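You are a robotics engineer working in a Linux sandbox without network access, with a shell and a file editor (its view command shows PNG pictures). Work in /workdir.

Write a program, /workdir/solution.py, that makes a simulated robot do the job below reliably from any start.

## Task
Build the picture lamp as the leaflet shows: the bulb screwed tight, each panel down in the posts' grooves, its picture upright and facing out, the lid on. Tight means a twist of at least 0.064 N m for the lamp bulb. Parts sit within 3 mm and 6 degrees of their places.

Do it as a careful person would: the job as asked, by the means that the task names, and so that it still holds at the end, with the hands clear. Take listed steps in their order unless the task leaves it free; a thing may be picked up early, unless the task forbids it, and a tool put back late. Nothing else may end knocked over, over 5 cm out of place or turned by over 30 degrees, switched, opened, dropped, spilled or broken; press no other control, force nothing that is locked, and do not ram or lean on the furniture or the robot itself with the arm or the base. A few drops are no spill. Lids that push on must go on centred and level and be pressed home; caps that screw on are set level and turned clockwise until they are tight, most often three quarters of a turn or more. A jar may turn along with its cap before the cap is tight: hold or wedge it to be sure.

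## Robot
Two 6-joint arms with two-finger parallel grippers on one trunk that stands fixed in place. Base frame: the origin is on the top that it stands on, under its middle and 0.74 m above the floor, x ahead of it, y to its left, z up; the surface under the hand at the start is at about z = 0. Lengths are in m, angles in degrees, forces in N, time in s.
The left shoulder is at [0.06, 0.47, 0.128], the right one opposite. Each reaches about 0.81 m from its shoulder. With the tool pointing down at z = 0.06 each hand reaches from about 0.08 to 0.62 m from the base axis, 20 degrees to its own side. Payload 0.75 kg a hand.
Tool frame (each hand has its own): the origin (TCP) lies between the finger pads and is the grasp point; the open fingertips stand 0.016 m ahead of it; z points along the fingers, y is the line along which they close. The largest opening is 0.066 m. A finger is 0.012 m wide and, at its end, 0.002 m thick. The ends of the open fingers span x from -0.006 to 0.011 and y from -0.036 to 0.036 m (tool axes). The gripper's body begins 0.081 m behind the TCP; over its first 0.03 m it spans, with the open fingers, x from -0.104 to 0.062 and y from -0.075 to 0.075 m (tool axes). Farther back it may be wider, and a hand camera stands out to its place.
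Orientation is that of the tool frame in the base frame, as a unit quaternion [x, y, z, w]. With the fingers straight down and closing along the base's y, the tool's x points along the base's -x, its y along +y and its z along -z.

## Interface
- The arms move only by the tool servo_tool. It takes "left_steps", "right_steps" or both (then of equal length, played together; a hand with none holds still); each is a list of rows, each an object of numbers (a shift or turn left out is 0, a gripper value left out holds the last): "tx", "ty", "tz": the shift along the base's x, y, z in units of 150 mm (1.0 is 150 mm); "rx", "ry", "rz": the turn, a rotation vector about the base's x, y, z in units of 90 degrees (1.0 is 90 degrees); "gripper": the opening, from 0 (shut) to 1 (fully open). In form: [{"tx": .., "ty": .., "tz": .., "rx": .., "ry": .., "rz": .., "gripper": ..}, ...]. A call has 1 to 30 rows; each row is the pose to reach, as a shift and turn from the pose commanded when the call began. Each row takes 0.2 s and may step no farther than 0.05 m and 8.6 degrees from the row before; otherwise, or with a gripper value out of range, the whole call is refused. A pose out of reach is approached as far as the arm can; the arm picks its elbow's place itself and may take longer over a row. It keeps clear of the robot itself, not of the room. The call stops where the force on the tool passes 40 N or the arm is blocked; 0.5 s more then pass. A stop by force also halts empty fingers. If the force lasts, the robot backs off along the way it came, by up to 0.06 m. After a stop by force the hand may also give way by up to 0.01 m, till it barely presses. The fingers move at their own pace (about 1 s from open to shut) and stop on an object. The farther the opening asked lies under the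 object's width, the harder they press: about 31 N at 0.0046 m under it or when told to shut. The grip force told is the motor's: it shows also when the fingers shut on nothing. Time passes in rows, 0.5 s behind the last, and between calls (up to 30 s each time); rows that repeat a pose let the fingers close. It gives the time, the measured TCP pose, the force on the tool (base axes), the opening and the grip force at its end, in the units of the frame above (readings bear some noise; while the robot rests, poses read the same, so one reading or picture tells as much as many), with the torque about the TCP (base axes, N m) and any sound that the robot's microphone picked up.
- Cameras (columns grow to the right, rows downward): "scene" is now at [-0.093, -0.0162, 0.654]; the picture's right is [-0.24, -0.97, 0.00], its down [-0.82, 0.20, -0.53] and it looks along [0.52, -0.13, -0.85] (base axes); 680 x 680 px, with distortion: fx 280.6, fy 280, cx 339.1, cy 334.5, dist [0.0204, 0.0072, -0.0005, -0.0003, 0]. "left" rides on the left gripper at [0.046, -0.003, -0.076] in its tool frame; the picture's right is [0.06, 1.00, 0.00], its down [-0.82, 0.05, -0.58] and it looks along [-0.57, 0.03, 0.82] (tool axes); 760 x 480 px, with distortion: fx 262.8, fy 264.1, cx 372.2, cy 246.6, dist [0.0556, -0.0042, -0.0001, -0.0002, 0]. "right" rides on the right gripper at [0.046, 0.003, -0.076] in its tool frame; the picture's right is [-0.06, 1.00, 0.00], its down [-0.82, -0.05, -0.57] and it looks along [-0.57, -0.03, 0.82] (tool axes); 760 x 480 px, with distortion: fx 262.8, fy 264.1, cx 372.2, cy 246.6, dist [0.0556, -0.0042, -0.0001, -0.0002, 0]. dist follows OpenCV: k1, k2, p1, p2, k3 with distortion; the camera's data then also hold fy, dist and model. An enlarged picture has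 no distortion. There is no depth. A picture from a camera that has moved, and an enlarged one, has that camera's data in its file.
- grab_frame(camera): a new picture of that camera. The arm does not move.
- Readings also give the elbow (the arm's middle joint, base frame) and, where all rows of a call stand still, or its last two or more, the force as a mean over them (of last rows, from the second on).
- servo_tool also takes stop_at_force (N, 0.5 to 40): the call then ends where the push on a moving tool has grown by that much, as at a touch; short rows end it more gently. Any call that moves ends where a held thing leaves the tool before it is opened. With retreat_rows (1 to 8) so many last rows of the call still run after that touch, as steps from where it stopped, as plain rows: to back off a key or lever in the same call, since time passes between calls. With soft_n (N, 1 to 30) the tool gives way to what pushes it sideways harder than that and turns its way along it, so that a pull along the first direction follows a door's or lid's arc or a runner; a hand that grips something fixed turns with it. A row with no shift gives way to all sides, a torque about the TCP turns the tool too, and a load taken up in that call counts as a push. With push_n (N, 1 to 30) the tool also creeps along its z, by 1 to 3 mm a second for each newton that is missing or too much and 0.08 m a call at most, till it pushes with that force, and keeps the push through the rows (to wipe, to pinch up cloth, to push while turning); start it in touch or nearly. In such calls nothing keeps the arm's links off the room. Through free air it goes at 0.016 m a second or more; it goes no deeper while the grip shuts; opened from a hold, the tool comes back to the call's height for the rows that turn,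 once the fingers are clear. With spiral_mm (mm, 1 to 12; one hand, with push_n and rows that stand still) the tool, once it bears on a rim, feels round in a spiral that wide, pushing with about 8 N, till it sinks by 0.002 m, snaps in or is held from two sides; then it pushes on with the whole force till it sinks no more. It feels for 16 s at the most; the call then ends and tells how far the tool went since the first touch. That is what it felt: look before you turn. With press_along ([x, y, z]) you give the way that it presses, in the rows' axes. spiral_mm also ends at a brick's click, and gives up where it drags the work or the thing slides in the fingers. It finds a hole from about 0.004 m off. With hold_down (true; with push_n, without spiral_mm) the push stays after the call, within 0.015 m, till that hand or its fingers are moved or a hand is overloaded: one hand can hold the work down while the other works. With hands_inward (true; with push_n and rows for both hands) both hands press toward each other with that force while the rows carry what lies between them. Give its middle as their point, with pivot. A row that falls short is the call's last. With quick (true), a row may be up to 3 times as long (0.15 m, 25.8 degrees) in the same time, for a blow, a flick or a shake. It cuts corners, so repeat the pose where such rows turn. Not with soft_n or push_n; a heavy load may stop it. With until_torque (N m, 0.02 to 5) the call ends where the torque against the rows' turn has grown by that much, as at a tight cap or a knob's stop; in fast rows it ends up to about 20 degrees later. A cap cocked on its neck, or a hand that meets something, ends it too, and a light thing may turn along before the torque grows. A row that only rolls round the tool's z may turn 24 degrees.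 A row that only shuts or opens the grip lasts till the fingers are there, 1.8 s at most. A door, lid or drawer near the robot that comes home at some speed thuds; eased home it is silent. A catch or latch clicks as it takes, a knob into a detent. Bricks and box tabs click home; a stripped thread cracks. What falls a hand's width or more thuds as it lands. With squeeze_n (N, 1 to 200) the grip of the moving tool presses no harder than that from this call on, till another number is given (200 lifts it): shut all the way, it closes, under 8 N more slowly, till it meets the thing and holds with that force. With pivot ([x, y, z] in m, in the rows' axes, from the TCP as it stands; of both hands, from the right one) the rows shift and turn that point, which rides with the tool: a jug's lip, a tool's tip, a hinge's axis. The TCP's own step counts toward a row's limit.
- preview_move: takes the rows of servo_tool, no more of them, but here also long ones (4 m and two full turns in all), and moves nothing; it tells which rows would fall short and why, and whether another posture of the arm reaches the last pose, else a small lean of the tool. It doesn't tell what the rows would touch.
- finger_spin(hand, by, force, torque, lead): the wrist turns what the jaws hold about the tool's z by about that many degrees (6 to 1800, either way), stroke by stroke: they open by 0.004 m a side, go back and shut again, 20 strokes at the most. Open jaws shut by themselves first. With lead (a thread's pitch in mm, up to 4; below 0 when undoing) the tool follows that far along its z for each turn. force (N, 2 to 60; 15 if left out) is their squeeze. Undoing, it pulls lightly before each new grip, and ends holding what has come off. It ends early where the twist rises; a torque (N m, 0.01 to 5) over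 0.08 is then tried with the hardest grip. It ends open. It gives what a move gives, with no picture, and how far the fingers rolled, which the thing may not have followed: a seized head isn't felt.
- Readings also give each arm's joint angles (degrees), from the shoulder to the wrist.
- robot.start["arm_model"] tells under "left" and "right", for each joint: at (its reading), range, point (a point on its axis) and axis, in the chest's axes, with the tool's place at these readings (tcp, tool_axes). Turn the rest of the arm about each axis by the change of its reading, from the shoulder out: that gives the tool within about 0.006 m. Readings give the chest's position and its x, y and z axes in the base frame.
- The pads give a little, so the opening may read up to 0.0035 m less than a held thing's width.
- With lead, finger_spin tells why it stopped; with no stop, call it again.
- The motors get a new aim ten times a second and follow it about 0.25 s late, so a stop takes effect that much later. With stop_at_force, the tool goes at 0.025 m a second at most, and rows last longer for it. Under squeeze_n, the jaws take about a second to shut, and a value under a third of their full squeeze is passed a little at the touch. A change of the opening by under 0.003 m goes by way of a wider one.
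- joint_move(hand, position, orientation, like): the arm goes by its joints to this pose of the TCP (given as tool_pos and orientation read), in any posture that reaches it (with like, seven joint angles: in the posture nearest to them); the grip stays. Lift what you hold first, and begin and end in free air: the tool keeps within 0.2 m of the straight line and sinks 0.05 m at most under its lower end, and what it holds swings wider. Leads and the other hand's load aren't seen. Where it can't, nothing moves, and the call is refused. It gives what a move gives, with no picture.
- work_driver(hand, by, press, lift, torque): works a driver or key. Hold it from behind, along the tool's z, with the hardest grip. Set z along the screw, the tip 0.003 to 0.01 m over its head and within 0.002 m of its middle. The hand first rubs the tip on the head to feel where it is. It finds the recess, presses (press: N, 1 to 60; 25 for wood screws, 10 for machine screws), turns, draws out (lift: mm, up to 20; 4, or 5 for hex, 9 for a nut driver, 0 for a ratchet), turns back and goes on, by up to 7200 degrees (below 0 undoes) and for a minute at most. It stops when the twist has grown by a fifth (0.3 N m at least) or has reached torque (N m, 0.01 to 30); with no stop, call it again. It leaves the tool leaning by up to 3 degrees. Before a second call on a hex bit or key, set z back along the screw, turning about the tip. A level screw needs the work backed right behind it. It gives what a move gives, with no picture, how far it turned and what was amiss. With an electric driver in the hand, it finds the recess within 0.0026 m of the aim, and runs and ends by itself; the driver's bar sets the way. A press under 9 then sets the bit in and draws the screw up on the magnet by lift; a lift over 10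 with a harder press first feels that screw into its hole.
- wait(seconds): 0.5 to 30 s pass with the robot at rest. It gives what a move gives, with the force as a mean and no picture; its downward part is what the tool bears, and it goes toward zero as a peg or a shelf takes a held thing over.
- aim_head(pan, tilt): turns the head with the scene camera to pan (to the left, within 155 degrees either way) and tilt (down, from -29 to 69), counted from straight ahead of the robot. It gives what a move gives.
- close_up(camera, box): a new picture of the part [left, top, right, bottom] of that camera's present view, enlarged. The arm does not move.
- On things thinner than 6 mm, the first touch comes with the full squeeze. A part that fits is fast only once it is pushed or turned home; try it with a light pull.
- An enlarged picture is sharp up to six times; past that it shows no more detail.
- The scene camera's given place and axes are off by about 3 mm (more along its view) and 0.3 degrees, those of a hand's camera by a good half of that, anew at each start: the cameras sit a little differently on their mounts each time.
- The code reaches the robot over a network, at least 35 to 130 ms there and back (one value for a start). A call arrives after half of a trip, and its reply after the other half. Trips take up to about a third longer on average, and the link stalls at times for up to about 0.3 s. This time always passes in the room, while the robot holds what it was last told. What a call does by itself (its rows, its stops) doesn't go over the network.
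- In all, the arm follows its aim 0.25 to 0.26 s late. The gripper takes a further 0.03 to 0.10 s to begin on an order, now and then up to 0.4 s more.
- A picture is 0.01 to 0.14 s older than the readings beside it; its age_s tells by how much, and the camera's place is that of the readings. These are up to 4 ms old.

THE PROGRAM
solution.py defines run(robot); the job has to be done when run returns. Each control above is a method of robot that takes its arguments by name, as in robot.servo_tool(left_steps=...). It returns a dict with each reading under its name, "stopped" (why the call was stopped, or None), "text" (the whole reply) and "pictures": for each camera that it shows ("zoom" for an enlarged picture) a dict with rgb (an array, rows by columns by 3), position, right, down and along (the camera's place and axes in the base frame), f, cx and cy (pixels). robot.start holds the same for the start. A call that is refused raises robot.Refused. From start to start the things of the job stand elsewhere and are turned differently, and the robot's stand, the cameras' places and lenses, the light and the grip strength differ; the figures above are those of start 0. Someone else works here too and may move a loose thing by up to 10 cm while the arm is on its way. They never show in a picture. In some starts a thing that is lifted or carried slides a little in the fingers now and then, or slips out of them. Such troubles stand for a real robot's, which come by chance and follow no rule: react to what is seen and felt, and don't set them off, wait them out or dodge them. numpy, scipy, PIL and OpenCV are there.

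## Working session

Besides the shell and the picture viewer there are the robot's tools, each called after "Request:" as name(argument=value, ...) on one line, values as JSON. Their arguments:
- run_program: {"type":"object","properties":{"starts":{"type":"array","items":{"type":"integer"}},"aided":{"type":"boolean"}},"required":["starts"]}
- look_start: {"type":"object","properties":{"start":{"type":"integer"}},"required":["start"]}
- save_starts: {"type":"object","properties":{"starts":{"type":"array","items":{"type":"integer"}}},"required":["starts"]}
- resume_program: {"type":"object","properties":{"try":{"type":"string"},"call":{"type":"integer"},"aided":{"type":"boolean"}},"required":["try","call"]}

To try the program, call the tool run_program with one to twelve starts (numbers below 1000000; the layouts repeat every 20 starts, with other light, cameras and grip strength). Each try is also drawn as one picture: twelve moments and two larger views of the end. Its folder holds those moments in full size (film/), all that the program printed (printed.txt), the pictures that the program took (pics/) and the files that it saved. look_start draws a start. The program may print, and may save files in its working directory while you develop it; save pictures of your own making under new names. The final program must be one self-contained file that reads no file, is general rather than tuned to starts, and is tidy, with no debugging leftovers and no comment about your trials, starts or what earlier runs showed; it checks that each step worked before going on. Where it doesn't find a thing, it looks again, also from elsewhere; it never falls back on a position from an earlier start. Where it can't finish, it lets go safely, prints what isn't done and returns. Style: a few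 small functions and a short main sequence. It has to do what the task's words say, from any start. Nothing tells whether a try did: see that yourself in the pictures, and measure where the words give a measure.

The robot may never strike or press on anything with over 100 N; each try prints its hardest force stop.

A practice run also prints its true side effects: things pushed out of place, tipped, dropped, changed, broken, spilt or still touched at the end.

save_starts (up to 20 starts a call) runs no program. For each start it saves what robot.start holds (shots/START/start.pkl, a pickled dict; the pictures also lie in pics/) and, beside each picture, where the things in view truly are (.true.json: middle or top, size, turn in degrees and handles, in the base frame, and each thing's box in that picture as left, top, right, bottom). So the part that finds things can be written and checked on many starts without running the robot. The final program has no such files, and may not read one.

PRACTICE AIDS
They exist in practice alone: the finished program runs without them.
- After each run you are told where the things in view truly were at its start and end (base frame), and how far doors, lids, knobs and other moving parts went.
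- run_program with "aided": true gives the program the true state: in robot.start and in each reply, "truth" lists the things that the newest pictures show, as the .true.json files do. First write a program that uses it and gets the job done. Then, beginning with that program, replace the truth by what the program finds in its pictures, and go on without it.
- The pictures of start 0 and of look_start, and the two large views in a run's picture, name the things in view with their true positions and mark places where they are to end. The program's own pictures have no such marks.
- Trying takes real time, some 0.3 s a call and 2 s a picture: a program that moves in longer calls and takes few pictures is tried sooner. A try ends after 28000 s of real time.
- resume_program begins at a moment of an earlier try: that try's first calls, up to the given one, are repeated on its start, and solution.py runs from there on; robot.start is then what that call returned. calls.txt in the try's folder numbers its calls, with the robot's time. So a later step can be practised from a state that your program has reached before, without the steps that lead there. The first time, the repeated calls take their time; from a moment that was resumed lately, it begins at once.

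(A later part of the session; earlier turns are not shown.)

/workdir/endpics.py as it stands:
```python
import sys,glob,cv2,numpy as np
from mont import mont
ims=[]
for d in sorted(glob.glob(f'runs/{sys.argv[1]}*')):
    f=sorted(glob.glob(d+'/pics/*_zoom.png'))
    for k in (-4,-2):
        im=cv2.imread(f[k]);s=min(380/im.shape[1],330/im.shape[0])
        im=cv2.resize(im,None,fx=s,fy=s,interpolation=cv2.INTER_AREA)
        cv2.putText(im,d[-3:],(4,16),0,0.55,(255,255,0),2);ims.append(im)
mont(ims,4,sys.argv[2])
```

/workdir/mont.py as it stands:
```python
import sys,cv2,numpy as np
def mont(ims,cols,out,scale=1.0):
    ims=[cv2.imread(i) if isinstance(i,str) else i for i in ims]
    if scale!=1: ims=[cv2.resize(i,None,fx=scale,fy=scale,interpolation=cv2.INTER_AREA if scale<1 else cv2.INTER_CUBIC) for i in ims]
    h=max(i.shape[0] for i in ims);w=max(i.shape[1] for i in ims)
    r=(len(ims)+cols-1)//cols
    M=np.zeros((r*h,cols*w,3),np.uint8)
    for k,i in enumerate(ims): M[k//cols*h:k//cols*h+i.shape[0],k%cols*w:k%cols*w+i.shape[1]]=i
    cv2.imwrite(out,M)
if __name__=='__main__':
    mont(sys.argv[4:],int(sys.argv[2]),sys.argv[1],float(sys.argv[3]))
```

View /workdir/v/end050.png

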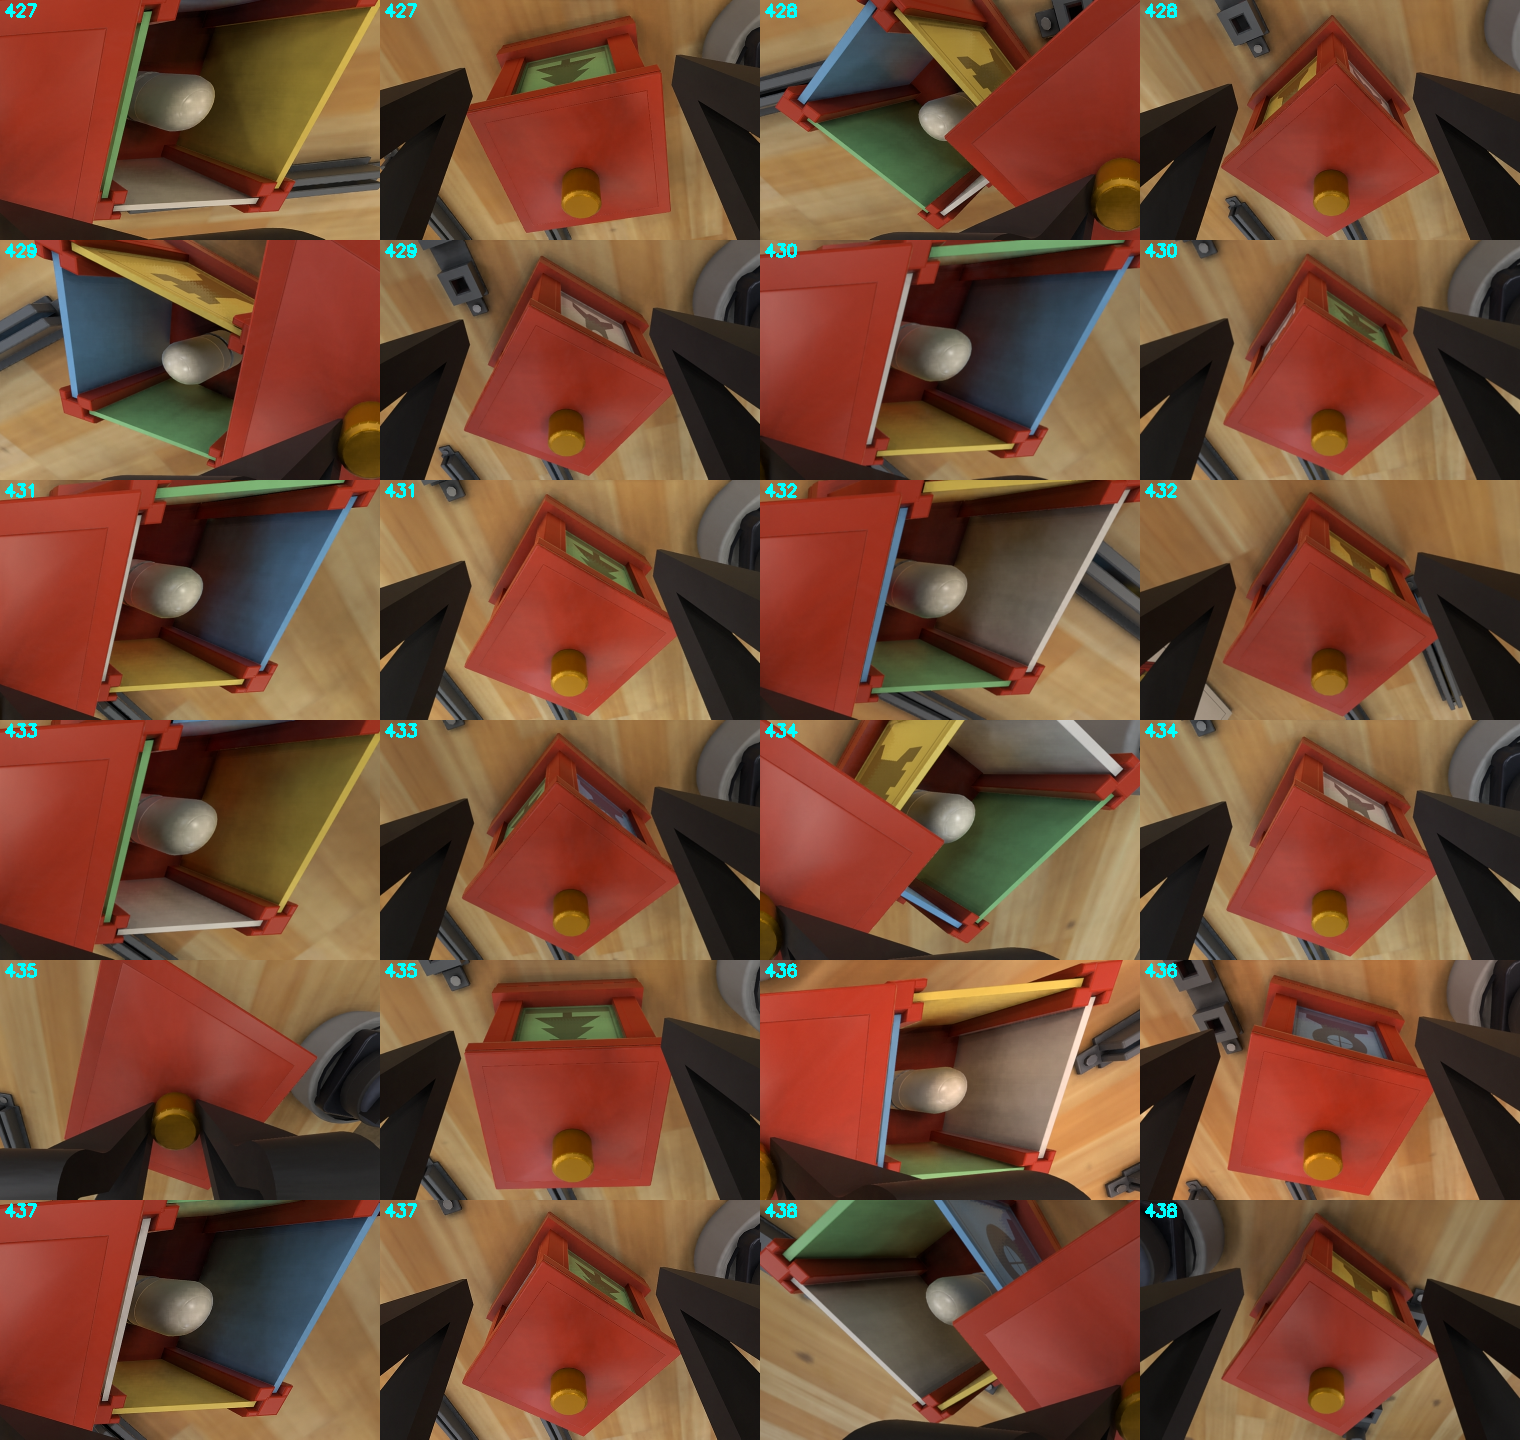

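Request:
run_program(starts=[71239,71240,71241,71242,71243,71244,71245,71246,71247,71248,71249,71250])

```text
start 71239: the program ran to its end; ended at 774 s after 408 calls; force stops 0; side effects: none; picture: runs/051_start71239/film.png
truly, at the start (base frame, m): lamp base middle [0.403, -0.042, 0.022], turned -172.0 degrees; corner post middle [0.24, -0.132, 0.053], turned 90.0 degrees; corner post middle [0.24, -0.179, 0.053], turned 90.0 degrees; corner post middle [0.24, -0.226, 0.053], turned 0.0 degrees; corner post middle [0.24, -0.273, 0.053], turned -90.0 degrees; white picture panel middle [0.371, 0.11, 0.044], turned -90.0 degrees; yellow picture panel middle [0.241, 0.215, 0.044], turned -90.0 degrees; blue picture panel middle [0.241, 0.11, 0.044], turned -90.0 degrees; green picture panel middle [0.371, 0.215, 0.044], turned -90.0 degrees; lamp lid middle [0.388, -0.242, 0.021], turned 174.0 degrees; lamp bulb middle [0.209, -0.061, 0.033], turned -113.0 degrees; leaflet middle [0.606, -0.044, 0.133], turned -91.0 degrees; wiring chart middle [0.47, -0.446, 0.098], turned 0.0 degrees; sun gear middle [0.32, 0.445, 0.028], turned -90.0 degrees; gearbox crank middle [0.41, 0.45, 0.016], turned -20.0 degrees; shaft cap middle [0.24, 0.455, 0.006], turned 0.0 degrees
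truly, at the end (base frame, m): lamp base middle [0.157, 0.021, 0.022], turned -140.0 degrees; corner post middle [0.163, 0.077, 0.062], turned 40.0 degrees; corner post middle [0.101, 0.026, 0.062], turned 130.0 degrees; corner post middle [0.214, 0.016, 0.062], turned -50.0 degrees; corner post middle [0.152, -0.035, 0.062], turned -140.0 degrees; white picture panel middle [0.189, 0.047, 0.067], turned 130.0 degrees; yellow picture panel middle [0.131, 0.053, 0.067], turned -141.0 degrees; blue picture panel middle [0.125, -0.006, 0.067], turned -50.0 degrees; green picture panel middle [0.184, -0.011, 0.067], turned 40.0 degrees; lamp lid middle [0.158, 0.021, 0.123], turned 130.0 degrees; shaft cap middle [0.24, 0.455, 0.006], turned 0.0 degrees; sun gear middle [0.32, 0.445, 0.028], turned -90.0 degrees; planet gear middle [0.298, 0.509, 0.009], turned -68.0 degrees; planet gear middle [0.232, 0.529, 0.009], turned -68.0 degrees; wiring chart middle [0.47, -0.446, 0.098], turned 0.0 degrees; gearbox crank middle [0.41, 0.45, 0.016], turned -20.0 degrees
The lamp is built.

start 71240: the program ran to its end; ended at 712 s after 410 calls; force stops 0; side effects: none; picture: runs/051_start71240/film.png
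truly, at the start (base frame, m): lamp base middle [0.173, -0.069, 0.022], turned 137.0 degrees; corner post middle [0.24, -0.182, 0.053], turned 90.0 degrees; corner post middle [0.24, -0.229, 0.053], turned 90.0 degrees; corner post middle [0.24, -0.276, 0.053], turned 0.0 degrees; corner post middle [0.24, -0.323, 0.053], turned -90.0 degrees; white picture panel middle [0.371, 0.06, 0.044], turned -90.0 degrees; yellow picture panel middle [0.241, 0.165, 0.044], turned -90.0 degrees; blue picture panel middle [0.241, 0.06, 0.044], turned -90.0 degrees; green picture panel middle [0.371, 0.165, 0.044], turned -90.0 degrees; lamp lid middle [0.367, -0.341, 0.021], turned -120.0 degrees; lamp bulb middle [0.333, -0.193, 0.033], turned -163.0 degrees; leaflet middle [0.554, -0.013, 0.133], turned -86.0 degrees; wiring chart middle [0.47, -0.496, 0.098], turned 0.0 degrees; sun gear middle [0.32, 0.395, 0.028], turned -90.0 degrees; gearbox crank middle [0.41, 0.4, 0.016], turned -20.0 degrees; shaft cap middle [0.24, 0.405, 0.006], turned 0.0 degrees
truly, at the end (base frame, m): lamp base middle [0.16, 0.005, 0.022], turned 99.0 degrees; corner post middle [0.115, 0.038, 0.062], turned 99.0 degrees; corner post middle [0.206, -0.028, 0.062], turned -81.0 degrees; corner post middle [0.128, -0.041, 0.062], turned -171.0 degrees; white picture panel middle [0.154, 0.045, 0.067], turned -171.0 degrees; yellow picture panel middle [0.12, -0.001, 0.067], turned -80.0 degrees; blue picture panel middle [0.167, -0.036, 0.067], turned 9.0 degrees; green picture panel middle [0.201, 0.012, 0.067], turned 99.0 degrees; lamp lid middle [0.16, 0.005, 0.123], turned -171.0 degrees; lamp bulb middle [0.16, 0.005, 0.06], turned -154.0 degrees; shaft cap middle [0.24, 0.405, 0.006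], turned 0.0 degrees; sun gear middle [0.32, 0.395, 0.028], turned -90.0 degrees; planet gear middle [0.232, 0.479, 0.009], turned -68.0 degrees; planet gear middle [0.298, 0.459, 0.009], turned -68.0 degrees; gearbox crank middle [0.41, 0.4, 0.016], turned -20.0 degrees; planet gear middle [0.298, 0.527, 0.009], turned -79.0 degrees
The lamp is built.

start 71241: the program ran to its end; ended at 722 s after 401 calls; force stops 0; side effects: none; picture: runs/051_start71241/film.png
truly, at the start (base frame, m): lamp base middle [0.382, -0.02, 0.022], turned -83.0 degrees; corner post middle [0.24, -0.132, 0.053], turned 90.0 degrees; corner post middle [0.24, -0.179, 0.053], turned 90.0 degrees; corner post middle [0.24, -0.226, 0.053], turned 0.0 degrees; corner post middle [0.24, -0.273, 0.053], turned -90.0 degrees; white picture panel middle [0.371, 0.11, 0.044], turned -90.0 degrees; yellow picture panel middle [0.241, 0.215, 0.044], turned -90.0 degrees; blue picture panel middle [0.241, 0.11, 0.044], turned -90.0 degrees; green picture panel middle [0.371, 0.215, 0.044], turned -90.0 degrees; lamp lid middle [0.373, -0.245, 0.021], turned -14.0 degrees; lamp bulb middle [0.188, -0.221, 0.033], turned 29.0 degrees; leaflet middle [0.642, -0.095, 0.133], turned -77.0 degrees; wiring chart middle [0.47, -0.446, 0.098], turned 0.0 degrees; sun gear middle [0.32, 0.445, 0.028], turned -90.0 degrees; gearbox crank middle [0.41, 0.45, 0.016], turned -20.0 degrees; shaft cap middle [0.24, 0.455, 0.006], turned 0.0 degrees
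truly, at the end (base frame, m): lamp base middle [0.165, -0.007, 0.022], turned -48.0 degrees; corner post middle [0.168, 0.05, 0.062], turned 43.0 degrees; corner post middle [0.108, -0.004, 0.062], turned 133.0 degrees; corner post middle [0.222, -0.009, 0.062], turned -47.0 degrees; corner post middle [0.163, -0.063, 0.062], turned -137.0 degrees; white picture panel middle [0.196, 0.021, 0.067], turned 133.0 degrees; yellow picture panel middle [0.137, 0.024, 0.067], turned -138.0 degrees; blue picture panel middle [0.134, -0.035, 0.067], turned -48.0 degrees; green picture panel middle [0.193, -0.038, 0.067], turned 43.0 degrees; lamp lid middle [0.165, -0.006, 0.123], turned -47.0 degrees; shaft cap middle [0.24, 0.455, 0.006], turned 0.0 degrees; sun gear middle [0.32, 0.445, 0.028], turned -90.0 degrees; planet gear middle [0.298, 0.509, 0.009], turned -68.0 degrees; planet gear middle [0.232, 0.529, 0.009], turned -68.0 degrees; gearbox crank middle [0.41, 0.45, 0.016], turned -20.0 degrees; wiring chart middle [0.47, -0.446, 0.098], turned 0.0 degrees
The lamp is built.

start 71242: the program ran to its end; ended at 731 s after 414 calls; force stops 0; side effects: none; picture: runs/051_start71242/film.png
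truly, at the start (base frame, m): lamp base middle [0.257, -0.011, 0.022], turned 103.0 degrees; corner post middle [0.24, -0.132, 0.053], turned 90.0 degrees; corner post middle [0.24, -0.179, 0.053], turned 90.0 degrees; corner post middle [0.24, -0.226, 0.053], turned 0.0 degrees; corner post middle [0.24, -0.273, 0.053], turned -90.0 degrees; white picture panel middle [0.371, 0.11, 0.044], turned -90.0 degrees; yellow picture panel middle [0.241, 0.215, 0.044], turned -90.0 degrees; blue picture panel middle [0.241, 0.11, 0.044], turned -90.0 degrees; green picture panel middle [0.371, 0.215, 0.044], turned -90.0 degrees; lamp lid middle [0.412, -0.197, 0.021], turned 88.0 degrees; lamp bulb middle [0.104, -0.277, 0.033], turned 84.0 degrees; wiring chart middle [0.47, -0.446, 0.098], turned 0.0 degrees; leaflet middle [0.602, -0.062, 0.133], turned -92.0 degrees
truly, at the end (base frame, m): lamp base middle [0.172, -0.003, 0.022], turned 129.0 degrees; corner post middle [0.178, 0.054, 0.062], turned 39.0 degrees; corner post middle [0.116, 0.003, 0.062], turned 130.0 degrees; corner post middle [0.229, -0.008, 0.062], turned -51.0 degrees; corner post middle [0.167, -0.059, 0.062], turned -141.0 degrees; white picture panel middle [0.146, 0.029, 0.067], turned -141.0 degrees; yellow picture panel middle [0.14, -0.029, 0.067], turned -51.0 degrees; blue picture panel middle [0.199, -0.035, 0.067], turned 39.0 degrees; green picture panel middle [0.204, 0.024, 0.067], turned 129.0 degrees; lamp lid middle [0.172, -0.002, 0.123], turned 39.0 degrees; shaft cap middle [0.24, 0.455, 0.006], turned 0.0 degrees; sun gear middle [0.32, 0.445, 0.028], turned -90.0 degrees; planet gear middle [0.298, 0.509, 0.009], turned -68.0 degrees; planet gear middle [0.232, 0.529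, 0.009], turned -68.0 degrees; wiring chart middle [0.47, -0.446, 0.098], turned 0.0 degrees; gearbox crank middle [0.41, 0.45, 0.016], turned -20.0 degrees
The lamp is built.

start 71243: the program ran to its end; ended at 781 s after 453 calls; force stops 0; side effects: none; picture: runs/051_start71243/film.png
truly, at the start (base frame, m): lamp base middle [0.21, -0.015, 0.023], turned 150.0 degrees; corner post middle [0.19, -0.132, 0.053], turned 90.0 degrees; corner post middle [0.19, -0.179, 0.053], turned 90.0 degrees; corner post middle [0.19, -0.226, 0.053], turned 0.0 degrees; corner post middle [0.19, -0.273, 0.053], turned -90.0 degrees; white picture panel middle [0.321, 0.11, 0.044], turned -90.0 degrees; yellow picture panel middle [0.191, 0.215, 0.044], turned -90.0 degrees; blue picture panel middle [0.191, 0.11, 0.044], turned -90.0 degrees; green picture panel middle [0.321, 0.215, 0.044], turned -90.0 degrees; lamp lid middle [0.332, -0.213, 0.021], turned -133.0 degrees; lamp bulb middle [0.351, -0.032, 0.033], turned 31.0 degrees; leaflet middle [0.581, -0.001, 0.133], turned -91.0 degrees; wiring chart middle [0.42, -0.446, 0.098], turned 0.0 degrees; sun gear middle [0.27, 0.445, 0.028], turned -90.0 degrees; gearbox crank middle [0.36, 0.45, 0.016], turned -20.0 degrees; shaft cap middle [0.19, 0.455, 0.006], turned 0.0 degrees
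truly, at the end (base frame, m): lamp base middle [0.158, -0.007, 0.022], turned 165.0 degrees; corner post middle [0.13, 0.042, 0.062], turned 75.0 degrees; corner post middle [0.208, 0.021, 0.062], turned -15.0 degrees; corner post middle [0.109, -0.035, 0.062], turned 165.0 degrees; corner post middle [0.187, -0.056, 0.062], turned -105.0 degrees; white picture panel middle [0.199, -0.018, 0.067], turned 75.0 degrees; blue picture panel middle [0.119, 0.004, 0.067], turned -105.0 degrees; green picture panel middle [0.148, -0.047, 0.067], turned -15.0 degrees; lamp lid middle [0.158, -0.007, 0.123], turned -105.0 degrees; lamp bulb middle [0.158, -0.007, 0.06], turned 90.0 degrees; sun gear middle [0.27, 0.445, 0.028], turned -90.0 degrees; shaft cap middle [0.19, 0.455, 0.006], turned 0.0 degrees; wiring chart middle [0.42, -0.446, 0.098], turned 0.0 degrees; planet gear middle [0.248, 0.509, 0.009], turned -68.0 degrees; gearbox crank middle [0.36, 0.45, 0.016], turned -20.0 degrees; planet gear middle [0.182, 0.529, 0.009], turned -68.0 degrees
Trouble: the lid is not where it was expected
The lamp is built.

start 71244: the program ran to its end; ended at 736 s after 415 calls; force stops 0; side effects: none; picture: runs/051_start71244/film.png
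truly, at the start (base frame, m): lamp base middle [0.273, -0.019, 0.022], turned 177.0 degrees; corner post middle [0.24, -0.132, 0.053], turned 90.0 degrees; corner post middle [0.24, -0.179, 0.053], turned 90.0 degrees; corner post middle [0.24, -0.226, 0.053], turned 0.0 degrees; corner post middle [0.24, -0.273, 0.053], turned -90.0 degrees; white picture panel middle [0.371, 0.11, 0.044], turned -90.0 degrees; yellow picture panel middle [0.241, 0.215, 0.044], turned -90.0 degrees; blue picture panel middle [0.241, 0.11, 0.044], turned -90.0 degrees; green picture panel middle [0.371, 0.215, 0.044], turned -90.0 degrees; lamp lid middle [0.399, -0.183, 0.021], turned -91.0 degrees; lamp bulb middle [0.492, -0.265, 0.033], turned 110.0 degrees; leaflet middle [0.642, 0.038, 0.133], turned -78.0 degrees; wiring chart middle [0.47, -0.446, 0.098], turned 0.0 degrees; sun gear middle [0.32, 0.445, 0.028], turned -90.0 degrees; gearbox crank middle [0.41, 0.45, 0.016], turned -20.0 degrees; shaft cap middle [0.24, 0.455, 0.006], turned 0.0 degrees
truly, at the end (base frame, m): lamp base middle [0.17, -0.002, 0.022], turned 130.0 degrees; corner post middle [0.175, 0.054, 0.062], turned 41.0 degrees; corner post middle [0.114, 0.003, 0.062], turned 130.0 degrees; corner post middle [0.227, -0.007, 0.062], turned -50.0 degrees; corner post middle [0.165, -0.059, 0.062], turned -140.0 degrees; white picture panel middle [0.138, -0.029, 0.067], turned -50.0 degrees; yellow picture panel middle [0.197, -0.034, 0.067], turned 40.0 degrees; green picture panel middle [0.144, 0.029, 0.067], turned -140.0 degrees; lamp lid middle [0.171, -0.002, 0.123], turned -140.0 degrees; shaft cap middle [0.24, 0.455, 0.006], turned 0.0 degrees; sun gear middle [0.32, 0.445, 0.028],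 turned -90.0 degrees; planet gear middle [0.298, 0.509, 0.009], turned -68.0 degrees; planet gear middle [0.232, 0.529, 0.009], turned -68.0 degrees; wiring chart middle [0.47, -0.446, 0.098], turned 0.0 degrees; gearbox crank middle [0.41, 0.45, 0.016], turned -20.0 degrees; middle carrier middle [0.383, 0.532, 0.02], turned -70.0 degrees
The lamp is built.

start 71245: the program ran to its end; ended at 708 s after 403 calls; force stops 0; side effects: none; picture: runs/051_start71245/film.png
truly, at the start (base frame, m): lamp base middle [0.246, -0.073, 0.022], turned 162.0 degrees; corner post middle [0.24, -0.182, 0.053], turned 90.0 degrees; corner post middle [0.24, -0.229, 0.053], turned 90.0 degrees; corner post middle [0.24, -0.276, 0.053], turned 0.0 degrees; corner post middle [0.24, -0.323, 0.053], turned -90.0 degrees; white picture panel middle [0.371, 0.06, 0.044], turned -90.0 degrees; yellow picture panel middle [0.241, 0.165, 0.044], turned -90.0 degrees; blue picture panel middle [0.241, 0.06, 0.044], turned -90.0 degrees; green picture panel middle [0.371, 0.165, 0.044], turned -90.0 degrees; lamp lid middle [0.405, -0.283, 0.021], turned 162.0 degrees; lamp bulb middle [0.288, -0.389, 0.033], turned -160.0 degrees; middle carrier middle [0.383, 0.482, 0.02], turned -70.0 degrees; gearbox crank middle [0.41, 0.4, 0.016], turned -20.0 degrees; thumb nut middle [0.475, 0.495, 0.009], turned 0.0 degrees; sun gear middle [0.32, 0.395, 0.028], turned -90.0 degrees; output carrier middle [0.368, 0.6, 0.03], turned -90.0 degrees
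truly, at the end (base frame, m): lamp base middle [0.152, 0.003, 0.022], turned 118.0 degrees; corner post middle [0.098, 0.02, 0.062], turned 118.0 degrees; corner post middle [0.207, -0.013, 0.062], turned -62.0 degrees; corner post middle [0.136, -0.051, 0.062], turned -152.0 degrees; yellow picture panel middle [0.116, -0.016, 0.067], turned -62.0 degrees; blue picture panel middle [0.171, -0.033, 0.067], turned 28.0 degrees; green picture panel middle [0.19, 0.023, 0.067], turned 118.0 degrees; lamp lid middle [0.152, 0.003, 0.123], turned 118.0 degrees; shaft cap middle [0.24, 0.405, 0.006], turned 0.0 degrees; sun gear middle [0.32, 0.395, 0.028], turned -90.0 degrees; planet gear middle [0.232, 0.479, 0.009], turned -68.0 degrees; planet gear middle [0.298, 0.459, 0.009], turned -68.0 degrees; gearbox crank middle [0.41, 0.4, 0.016], turned -20.0 degrees; planet gear middle [0.298, 0.527, 0.009], turned -79.0 degrees; middle carrier middle [0.383, 0.482, 0.02], turned -70.0 degrees; planet gear middle [0.232, 0.547, 0.009], turned -79.0 degrees
The lamp is built.

start 71246: the program ran to its end; ended at 743 s after 414 calls; force stops 0; side effects: none; picture: runs/051_start71246/film.png
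truly, at the start (base frame, m): lamp base middle [0.07, 0.17, 0.022], turned -117.0 degrees; corner post middle [0.24, 0.068, 0.053], turned 90.0 degrees; corner post middle [0.24, 0.021, 0.053], turned 90.0 degrees; corner post middle [0.24, -0.026, 0.053], turned 0.0 degrees; corner post middle [0.24, -0.073, 0.053], turned -90.0 degrees; white picture panel middle [0.371, 0.31, 0.044], turned -90.0 degrees; yellow picture panel middle [0.241, 0.415, 0.044], turned -90.0 degrees; blue picture panel middle [0.241, 0.31, 0.044], turned -90.0 degrees; green picture panel middle [0.371, 0.415, 0.044], turned -90.0 degrees; lamp lid middle [0.364, 0.072, 0.021], turned 150.0 degrees; lamp bulb middle [0.362, -0.096, 0.033], turned -101.0 degrees; wiring chart middle [0.47, -0.246, 0.098], turned 0.0 degrees; leaflet middle [0.601, 0.168, 0.133], turned -87.0 degrees; sun gear middle [0.32, 0.645, 0.028], turned -90.0 degrees; gearbox crank middle [0.41, 0.65, 0.016], turned -20.0 degrees; shaft cap middle [0.24, 0.655, 0.006], turned 0.0 degrees
truly, at the end (base frame, m): lamp base middle [0.156, -0.003, 0.022], turned 172.0 degrees; corner post middle [0.122, 0.042, 0.062], turned 82.0 degrees; corner post middle [0.201, 0.031, 0.062], turned -8.0 degrees; corner post middle [0.111, -0.038, 0.062], turned 173.0 degrees; corner post middle [0.191, -0.048, 0.062], turned -97.0 degrees; white picture panel middle [0.161, 0.038, 0.067], turned 173.0 degrees; yellow picture panel middle [0.115, 0.002, 0.067], turned -98.0 degrees; blue picture panel middle [0.15, -0.045, 0.067], turned -8.0 degrees; green picture panel middle [0.197, -0.008, 0.067], turned 82.0 degrees; lamp lid middle [0.157, -0.003, 0.123], turned 82.0 degrees; wiring chart middle [0.47, -0.246,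 0.098], turned 0.0 degrees; sun gear middle [0.32, 0.645, 0.028], turned -90.0 degrees; shaft cap middle [0.24, 0.655, 0.006], turned 0.0 degrees
The lamp is built.

start 71247: the program ran to its end; ended at 716 s after 404 calls; force stops 0; side effects: none; picture: runs/051_start71247/film.png
truly, at the start (base frame, m): lamp base middle [0.338, -0.069, 0.022], turned 163.0 degrees; corner post middle [0.24, -0.182, 0.053], turned 90.0 degrees; corner post middle [0.24, -0.229, 0.053], turned 90.0 degrees; corner post middle [0.24, -0.276, 0.053], turned 0.0 degrees; corner post middle [0.24, -0.323, 0.053], turned -90.0 degrees; white picture panel middle [0.371, 0.06, 0.044], turned -90.0 degrees; yellow picture panel middle [0.241, 0.165, 0.044], turned -90.0 degrees; blue picture panel middle [0.241, 0.06, 0.044], turned -90.0 degrees; green picture panel middle [0.371, 0.165, 0.044], turned -90.0 degrees; lamp lid middle [0.096, -0.238, 0.021], turned -71.0 degrees; lamp bulb middle [0.324, -0.237, 0.033], turned 136.0 degrees; leaflet middle [0.543, -0.019, 0.133], turned -87.0 degrees; wiring chart middle [0.47, -0.496, 0.098], turned 0.0 degrees; sun gear middle [0.32, 0.395, 0.028], turned -90.0 degrees; gearbox crank middle [0.41, 0.4, 0.016], turned -20.0 degrees; shaft cap middle [0.24, 0.405, 0.006], turned 0.0 degrees
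truly, at the end (base frame, m): lamp base middle [0.159, -0.002, 0.022], turned 101.0 degrees; corner post middle [0.113, 0.03, 0.062], turned 101.0 degrees; corner post middle [0.206, -0.034, 0.062], turned -79.0 degrees; corner post middle [0.128, -0.049, 0.062], turned -169.0 degrees; white picture panel middle [0.201, 0.005, 0.067], turned 101.0 degrees; blue picture panel middle [0.119, -0.01, 0.067], turned -79.0 degrees; green picture panel middle [0.168, -0.043, 0.067], turned 11.0 degrees; lamp lid middle [0.16, -0.002, 0.123], turned -79.0 degrees; lamp bulb middle [0.159, -0.002, 0.06], turned 132.0 degrees; shaft cap middle [0.24, 0.405, 0.006], turned 0.0 degrees; sun gear middle [0.32, 0.395, 0.028], turned -90.0 degrees; planet gear middle [0.232, 0.479, 0.009], turned -68.0 degrees; planet gear middle [0.298, 0.459, 0.009], turned -68.0 degrees; gearbox crank middle [0.41, 0.4, 0.016], turned -20.0 degrees; planet gear middle [0.298, 0.527, 0.009], turned -79.0 degrees; middle carrier middle [0.383, 0.482, 0.02], turned -70.0 degrees
The lamp is built.

start 71248: the program ran to its end; ended at 739 s after 405 calls; force stops 0; side effects: none; picture: runs/051_start71248/film.png
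truly, at the start (base frame, m): lamp base middle [0.382, 0.006, 0.022], turned 58.0 degrees; corner post middle [0.24, -0.082, 0.053], turned 90.0 degrees; corner post middle [0.24, -0.129, 0.053], turned 90.0 degrees; corner post middle [0.24, -0.176, 0.053], turned 0.0 degrees; corner post middle [0.24, -0.223, 0.053], turned -90.0 degrees; white picture panel middle [0.371, 0.16, 0.044], turned -90.0 degrees; yellow picture panel middle [0.241, 0.265, 0.044], turned -90.0 degrees; blue picture panel middle [0.241, 0.16, 0.044], turned -90.0 degrees; green picture panel middle [0.371, 0.265, 0.044], turned -90.0 degrees; lamp lid middle [0.109, -0.108, 0.021], turned -71.0 degrees; lamp bulb middle [0.325, -0.222, 0.033], turned 14.0 degrees; wiring chart middle [0.47, -0.396, 0.098], turned 0.0 degrees; leaflet middle [0.601, 0.018, 0.133], turned -97.0 degrees
truly, at the end (base frame, m): lamp base middle [0.198, 0.007, 0.022], turned 25.0 degrees; corner post middle [0.218, 0.06, 0.062], turned 25.0 degrees; corner post middle [0.145, 0.026, 0.062], turned 116.0 degrees; corner post middle [0.252, -0.012, 0.062], turned -65.0 degrees; corner post middle [0.18, -0.047, 0.062], turned -154.0 degrees; white picture panel middle [0.181, 0.044, 0.067], turned -154.0 degrees; yellow picture panel middle [0.161, -0.011, 0.067], turned -65.0 degrees; blue picture panel middle [0.217, -0.031, 0.067], turned 26.0 degrees; green picture panel middle [0.236, 0.025, 0.067], turned 115.0 degrees; lamp lid middle [0.199, 0.007, 0.123], turned -64.0 degrees; lamp bulb middle [0.198, 0.007, 0.06], turned 24.0 degrees; sun gear middle [0.32, 0.495, 0.028], turned -90.0 degrees; shaft cap middle [0.24, 0.505, 0.006], turned 0.0 degrees; wiring chart middle [0.47, -0.396, 0.098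], turned 0.0 degrees; planet gear middle [0.298, 0.559, 0.009], turned -68.0 degrees; planet gear middle [0.232, 0.579, 0.009], turned -68.0 degrees
The lamp is built.

start 71249: the program ran to its end; ended at 739 s after 410 calls; force stops 0; side effects: none; picture: runs/051_start71249/film.png
truly, at the start (base frame, m): lamp base middle [0.332, -0.059, 0.022], turned 97.0 degrees; corner post middle [0.24, -0.082, 0.053], turned 90.0 degrees; corner post middle [0.24, -0.129, 0.053], turned 90.0 degrees; corner post middle [0.24, -0.176, 0.053], turned 0.0 degrees; corner post middle [0.24, -0.223, 0.053], turned -90.0 degrees; white picture panel middle [0.371, 0.16, 0.044], turned -90.0 degrees; yellow picture panel middle [0.241, 0.265, 0.044], turned -90.0 degrees; blue picture panel middle [0.241, 0.16, 0.044], turned -90.0 degrees; green picture panel middle [0.371, 0.265, 0.044], turned -90.0 degrees; lamp lid middle [0.376, -0.207, 0.021], turned -154.0 degrees; lamp bulb middle [0.092, -0.225, 0.033], turned -33.0 degrees; leaflet middle [0.57, -0.066, 0.133], turned -88.0 degrees; wiring chart middle [0.47, -0.396, 0.098], turned 0.0 degrees
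truly, at the end (base frame, m): lamp base middle [0.167, -0.003, 0.022], turned 131.0 degrees; corner post middle [0.171, 0.053, 0.062], turned 41.0 degrees; corner post middle [0.11, 0.001, 0.062], turned 131.0 degrees; corner post middle [0.223, -0.007, 0.062], turned -49.0 degrees; corner post middle [0.163, -0.06, 0.062], turned -139.0 degrees; white picture panel middle [0.14, 0.028, 0.067], turned -139.0 degrees; yellow picture panel middle [0.136, -0.031, 0.067], turned -50.0 degrees; blue picture panel middle [0.194, -0.035, 0.067], turned 40.0 degrees; green picture panel middle [0.199, 0.024, 0.067], turned 131.0 degrees; lamp lid middle [0.167, -0.003, 0.123], turned -139.0 degrees; sun gear middle [0.32, 0.495, 0.028], turned -90.0 degrees; shaft cap middle [0.24, 0.505, 0.006], turned 0.0 degrees; wiring chart middle [0.47, -0.396, 0.098], turned 0.0 degrees; planet gear middle [0.298, 0.559, 0.009], turned -68.0 degrees; planet gear middle [0.232, 0.579, 0.009], turned -68.0 degrees; gearbox crank middle [0.41, 0.5, 0.016], turned -20.0 degrees
The lamp is built.

start 71250: the program ran to its end; ended at 724 s after 417 calls; force stops 0; side effects: none; picture: runs/051_start71250/film.png
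truly, at the start (base frame, m): lamp base middle [0.136, -0.011, 0.022], turned 81.0 degrees; corner post middle [0.24, -0.132, 0.053], turned 90.0 degrees; corner post middle [0.24, -0.179, 0.053], turned 90.0 degrees; corner post middle [0.24, -0.226, 0.053], turned 0.0 degrees; corner post middle [0.24, -0.273, 0.053], turned -90.0 degrees; white picture panel middle [0.371, 0.11, 0.044], turned -90.0 degrees; yellow picture panel middle [0.241, 0.215, 0.044], turned -90.0 degrees; blue picture panel middle [0.241, 0.11, 0.044], turned -90.0 degrees; green picture panel middle [0.371, 0.215, 0.044], turned -90.0 degrees; lamp lid middle [0.346, -0.111, 0.021], turned -98.0 degrees; lamp bulb middle [0.324, -0.311, 0.033], turned 71.0 degrees; leaflet middle [0.638, -0.064, 0.133], turned -81.0 degrees; wiring chart middle [0.47, -0.446, 0.098], turned 0.0 degrees; sun gear middle [0.32, 0.445, 0.028], turned -90.0 degrees; gearbox crank middle [0.41, 0.45, 0.016], turned -20.0 degrees; shaft cap middle [0.24, 0.455, 0.006], turned 0.0 degrees
truly, at the end (base frame, m): lamp base middle [0.171, 0.001, 0.022], turned 44.0 degrees; corner post middle [0.173, 0.058, 0.062], turned 44.0 degrees; corner post middle [0.115, 0.003, 0.062], turned 134.0 degrees; corner post middle [0.228, 0.0, 0.062], turned -46.0 degrees; corner post middle [0.17, -0.055, 0.062], turned -136.0 degrees; white picture panel middle [0.2, -0.028, 0.067], turned 44.0 degrees; blue picture panel middle [0.143, 0.031, 0.067], turned -136.0 degrees; green picture panel middle [0.141, -0.028, 0.067], turned -46.0 degrees; lamp lid middle [0.171, 0.002, 0.123], turned -136.0 degrees; shaft cap middle [0.24, 0.455, 0.006], turned 0.0 degrees; sun gear middle [0.32, 0.445, 0.028], turned -90.0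 degrees; planet gear middle [0.298, 0.509, 0.009], turned -68.0 degrees; planet gear middle [0.232, 0.529, 0.009], turned -68.0 degrees; wiring chart middle [0.47, -0.446, 0.098], turned 0.0 degrees; gearbox crank middle [0.41, 0.45, 0.016], turned -20.0 degrees; middle carrier middle [0.383, 0.532, 0.02], turned -70.0 degrees
The lamp is built.
```

```bash
cd /workdir && cmp solution.py good5.py && echo same && python -m py_compile solution.py && echo compiles && wc -l solution.py && python endpics.py 051 v/end051.png; ls -la v/end051.png; grep -nE "open\(|pickle|imwrite|truth|\.save\(" solution.py | head
```

```text
same
compiles
1492 solution.py
-rw-r--r-- 1 agent agent 2647250 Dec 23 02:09 v/end051.png
476:    """One arm: its kinematics, the lag of its soft joints, and how far its readings are from the truth."""
```

View /workdir/v/end051.png

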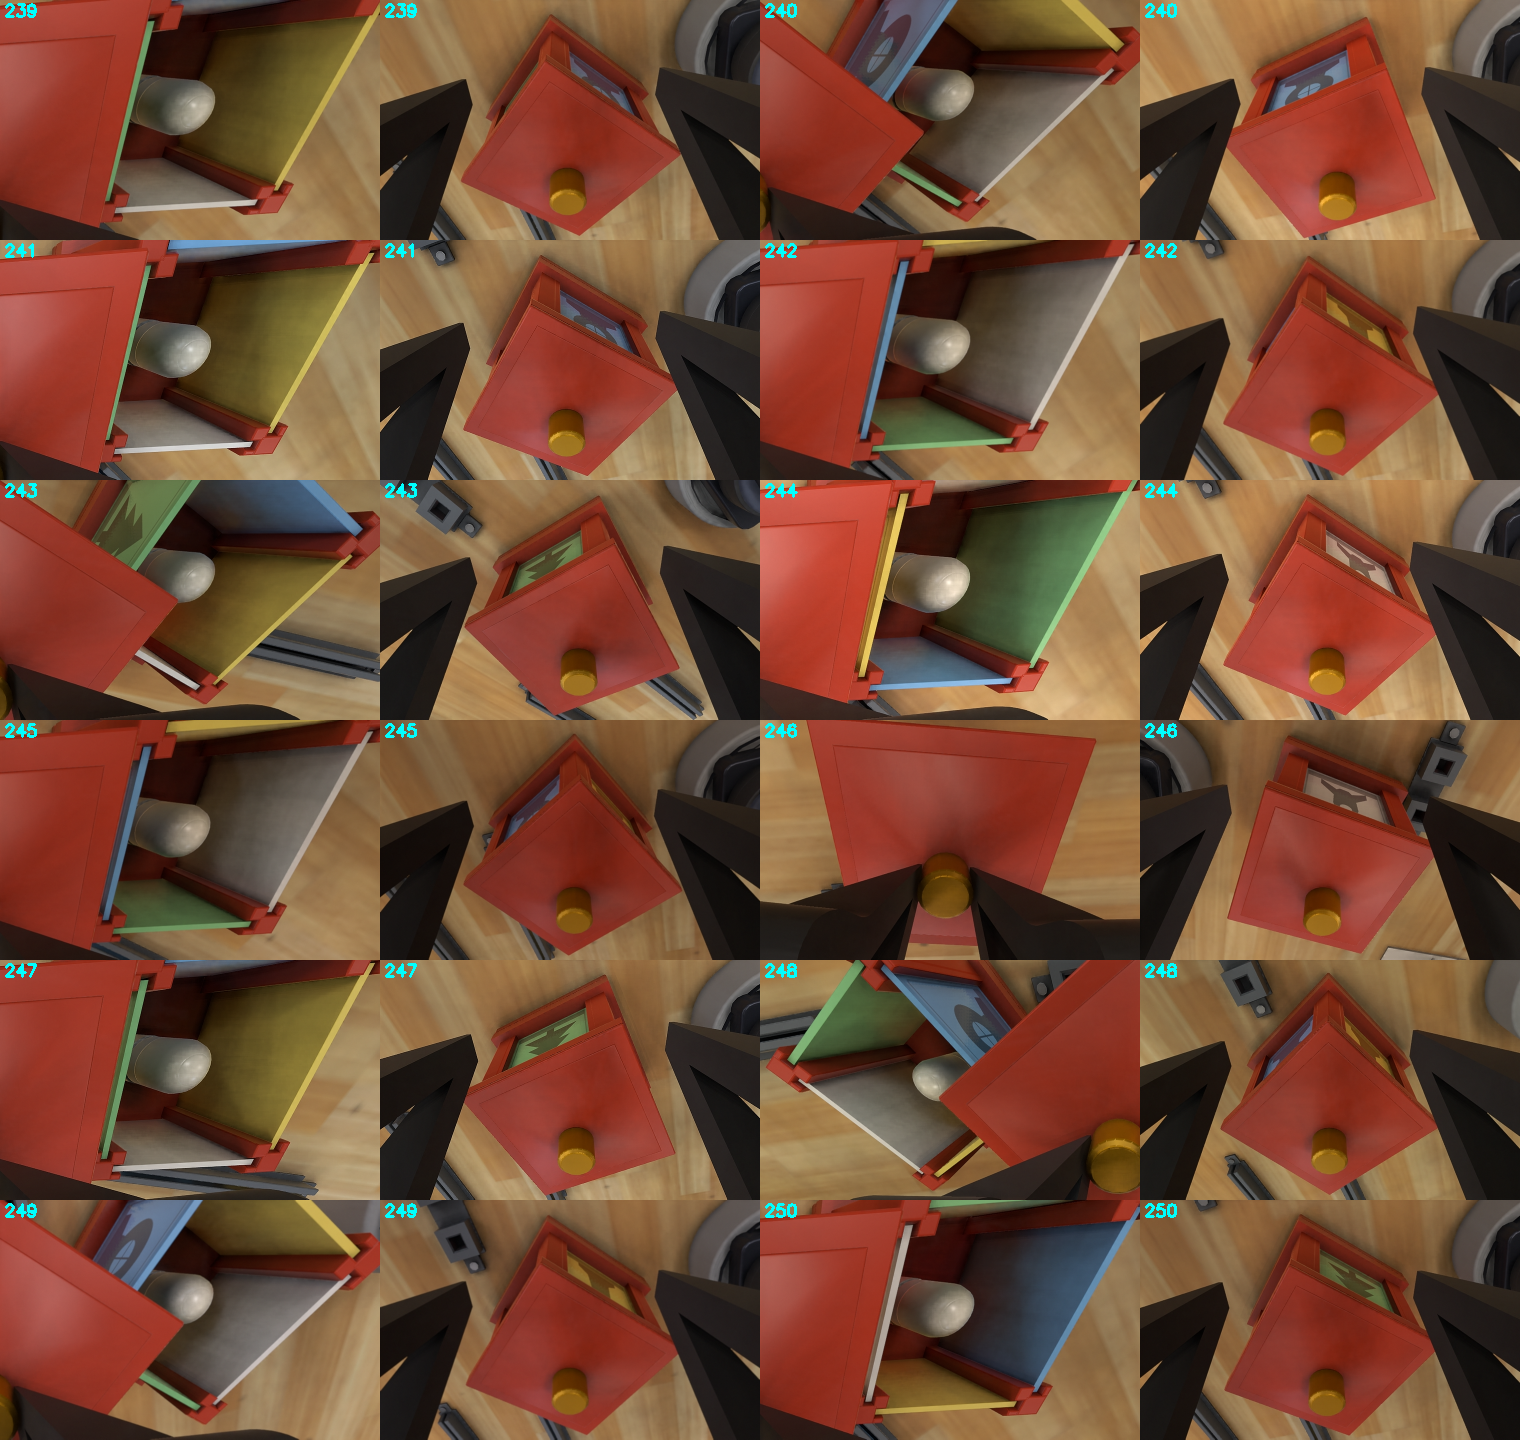

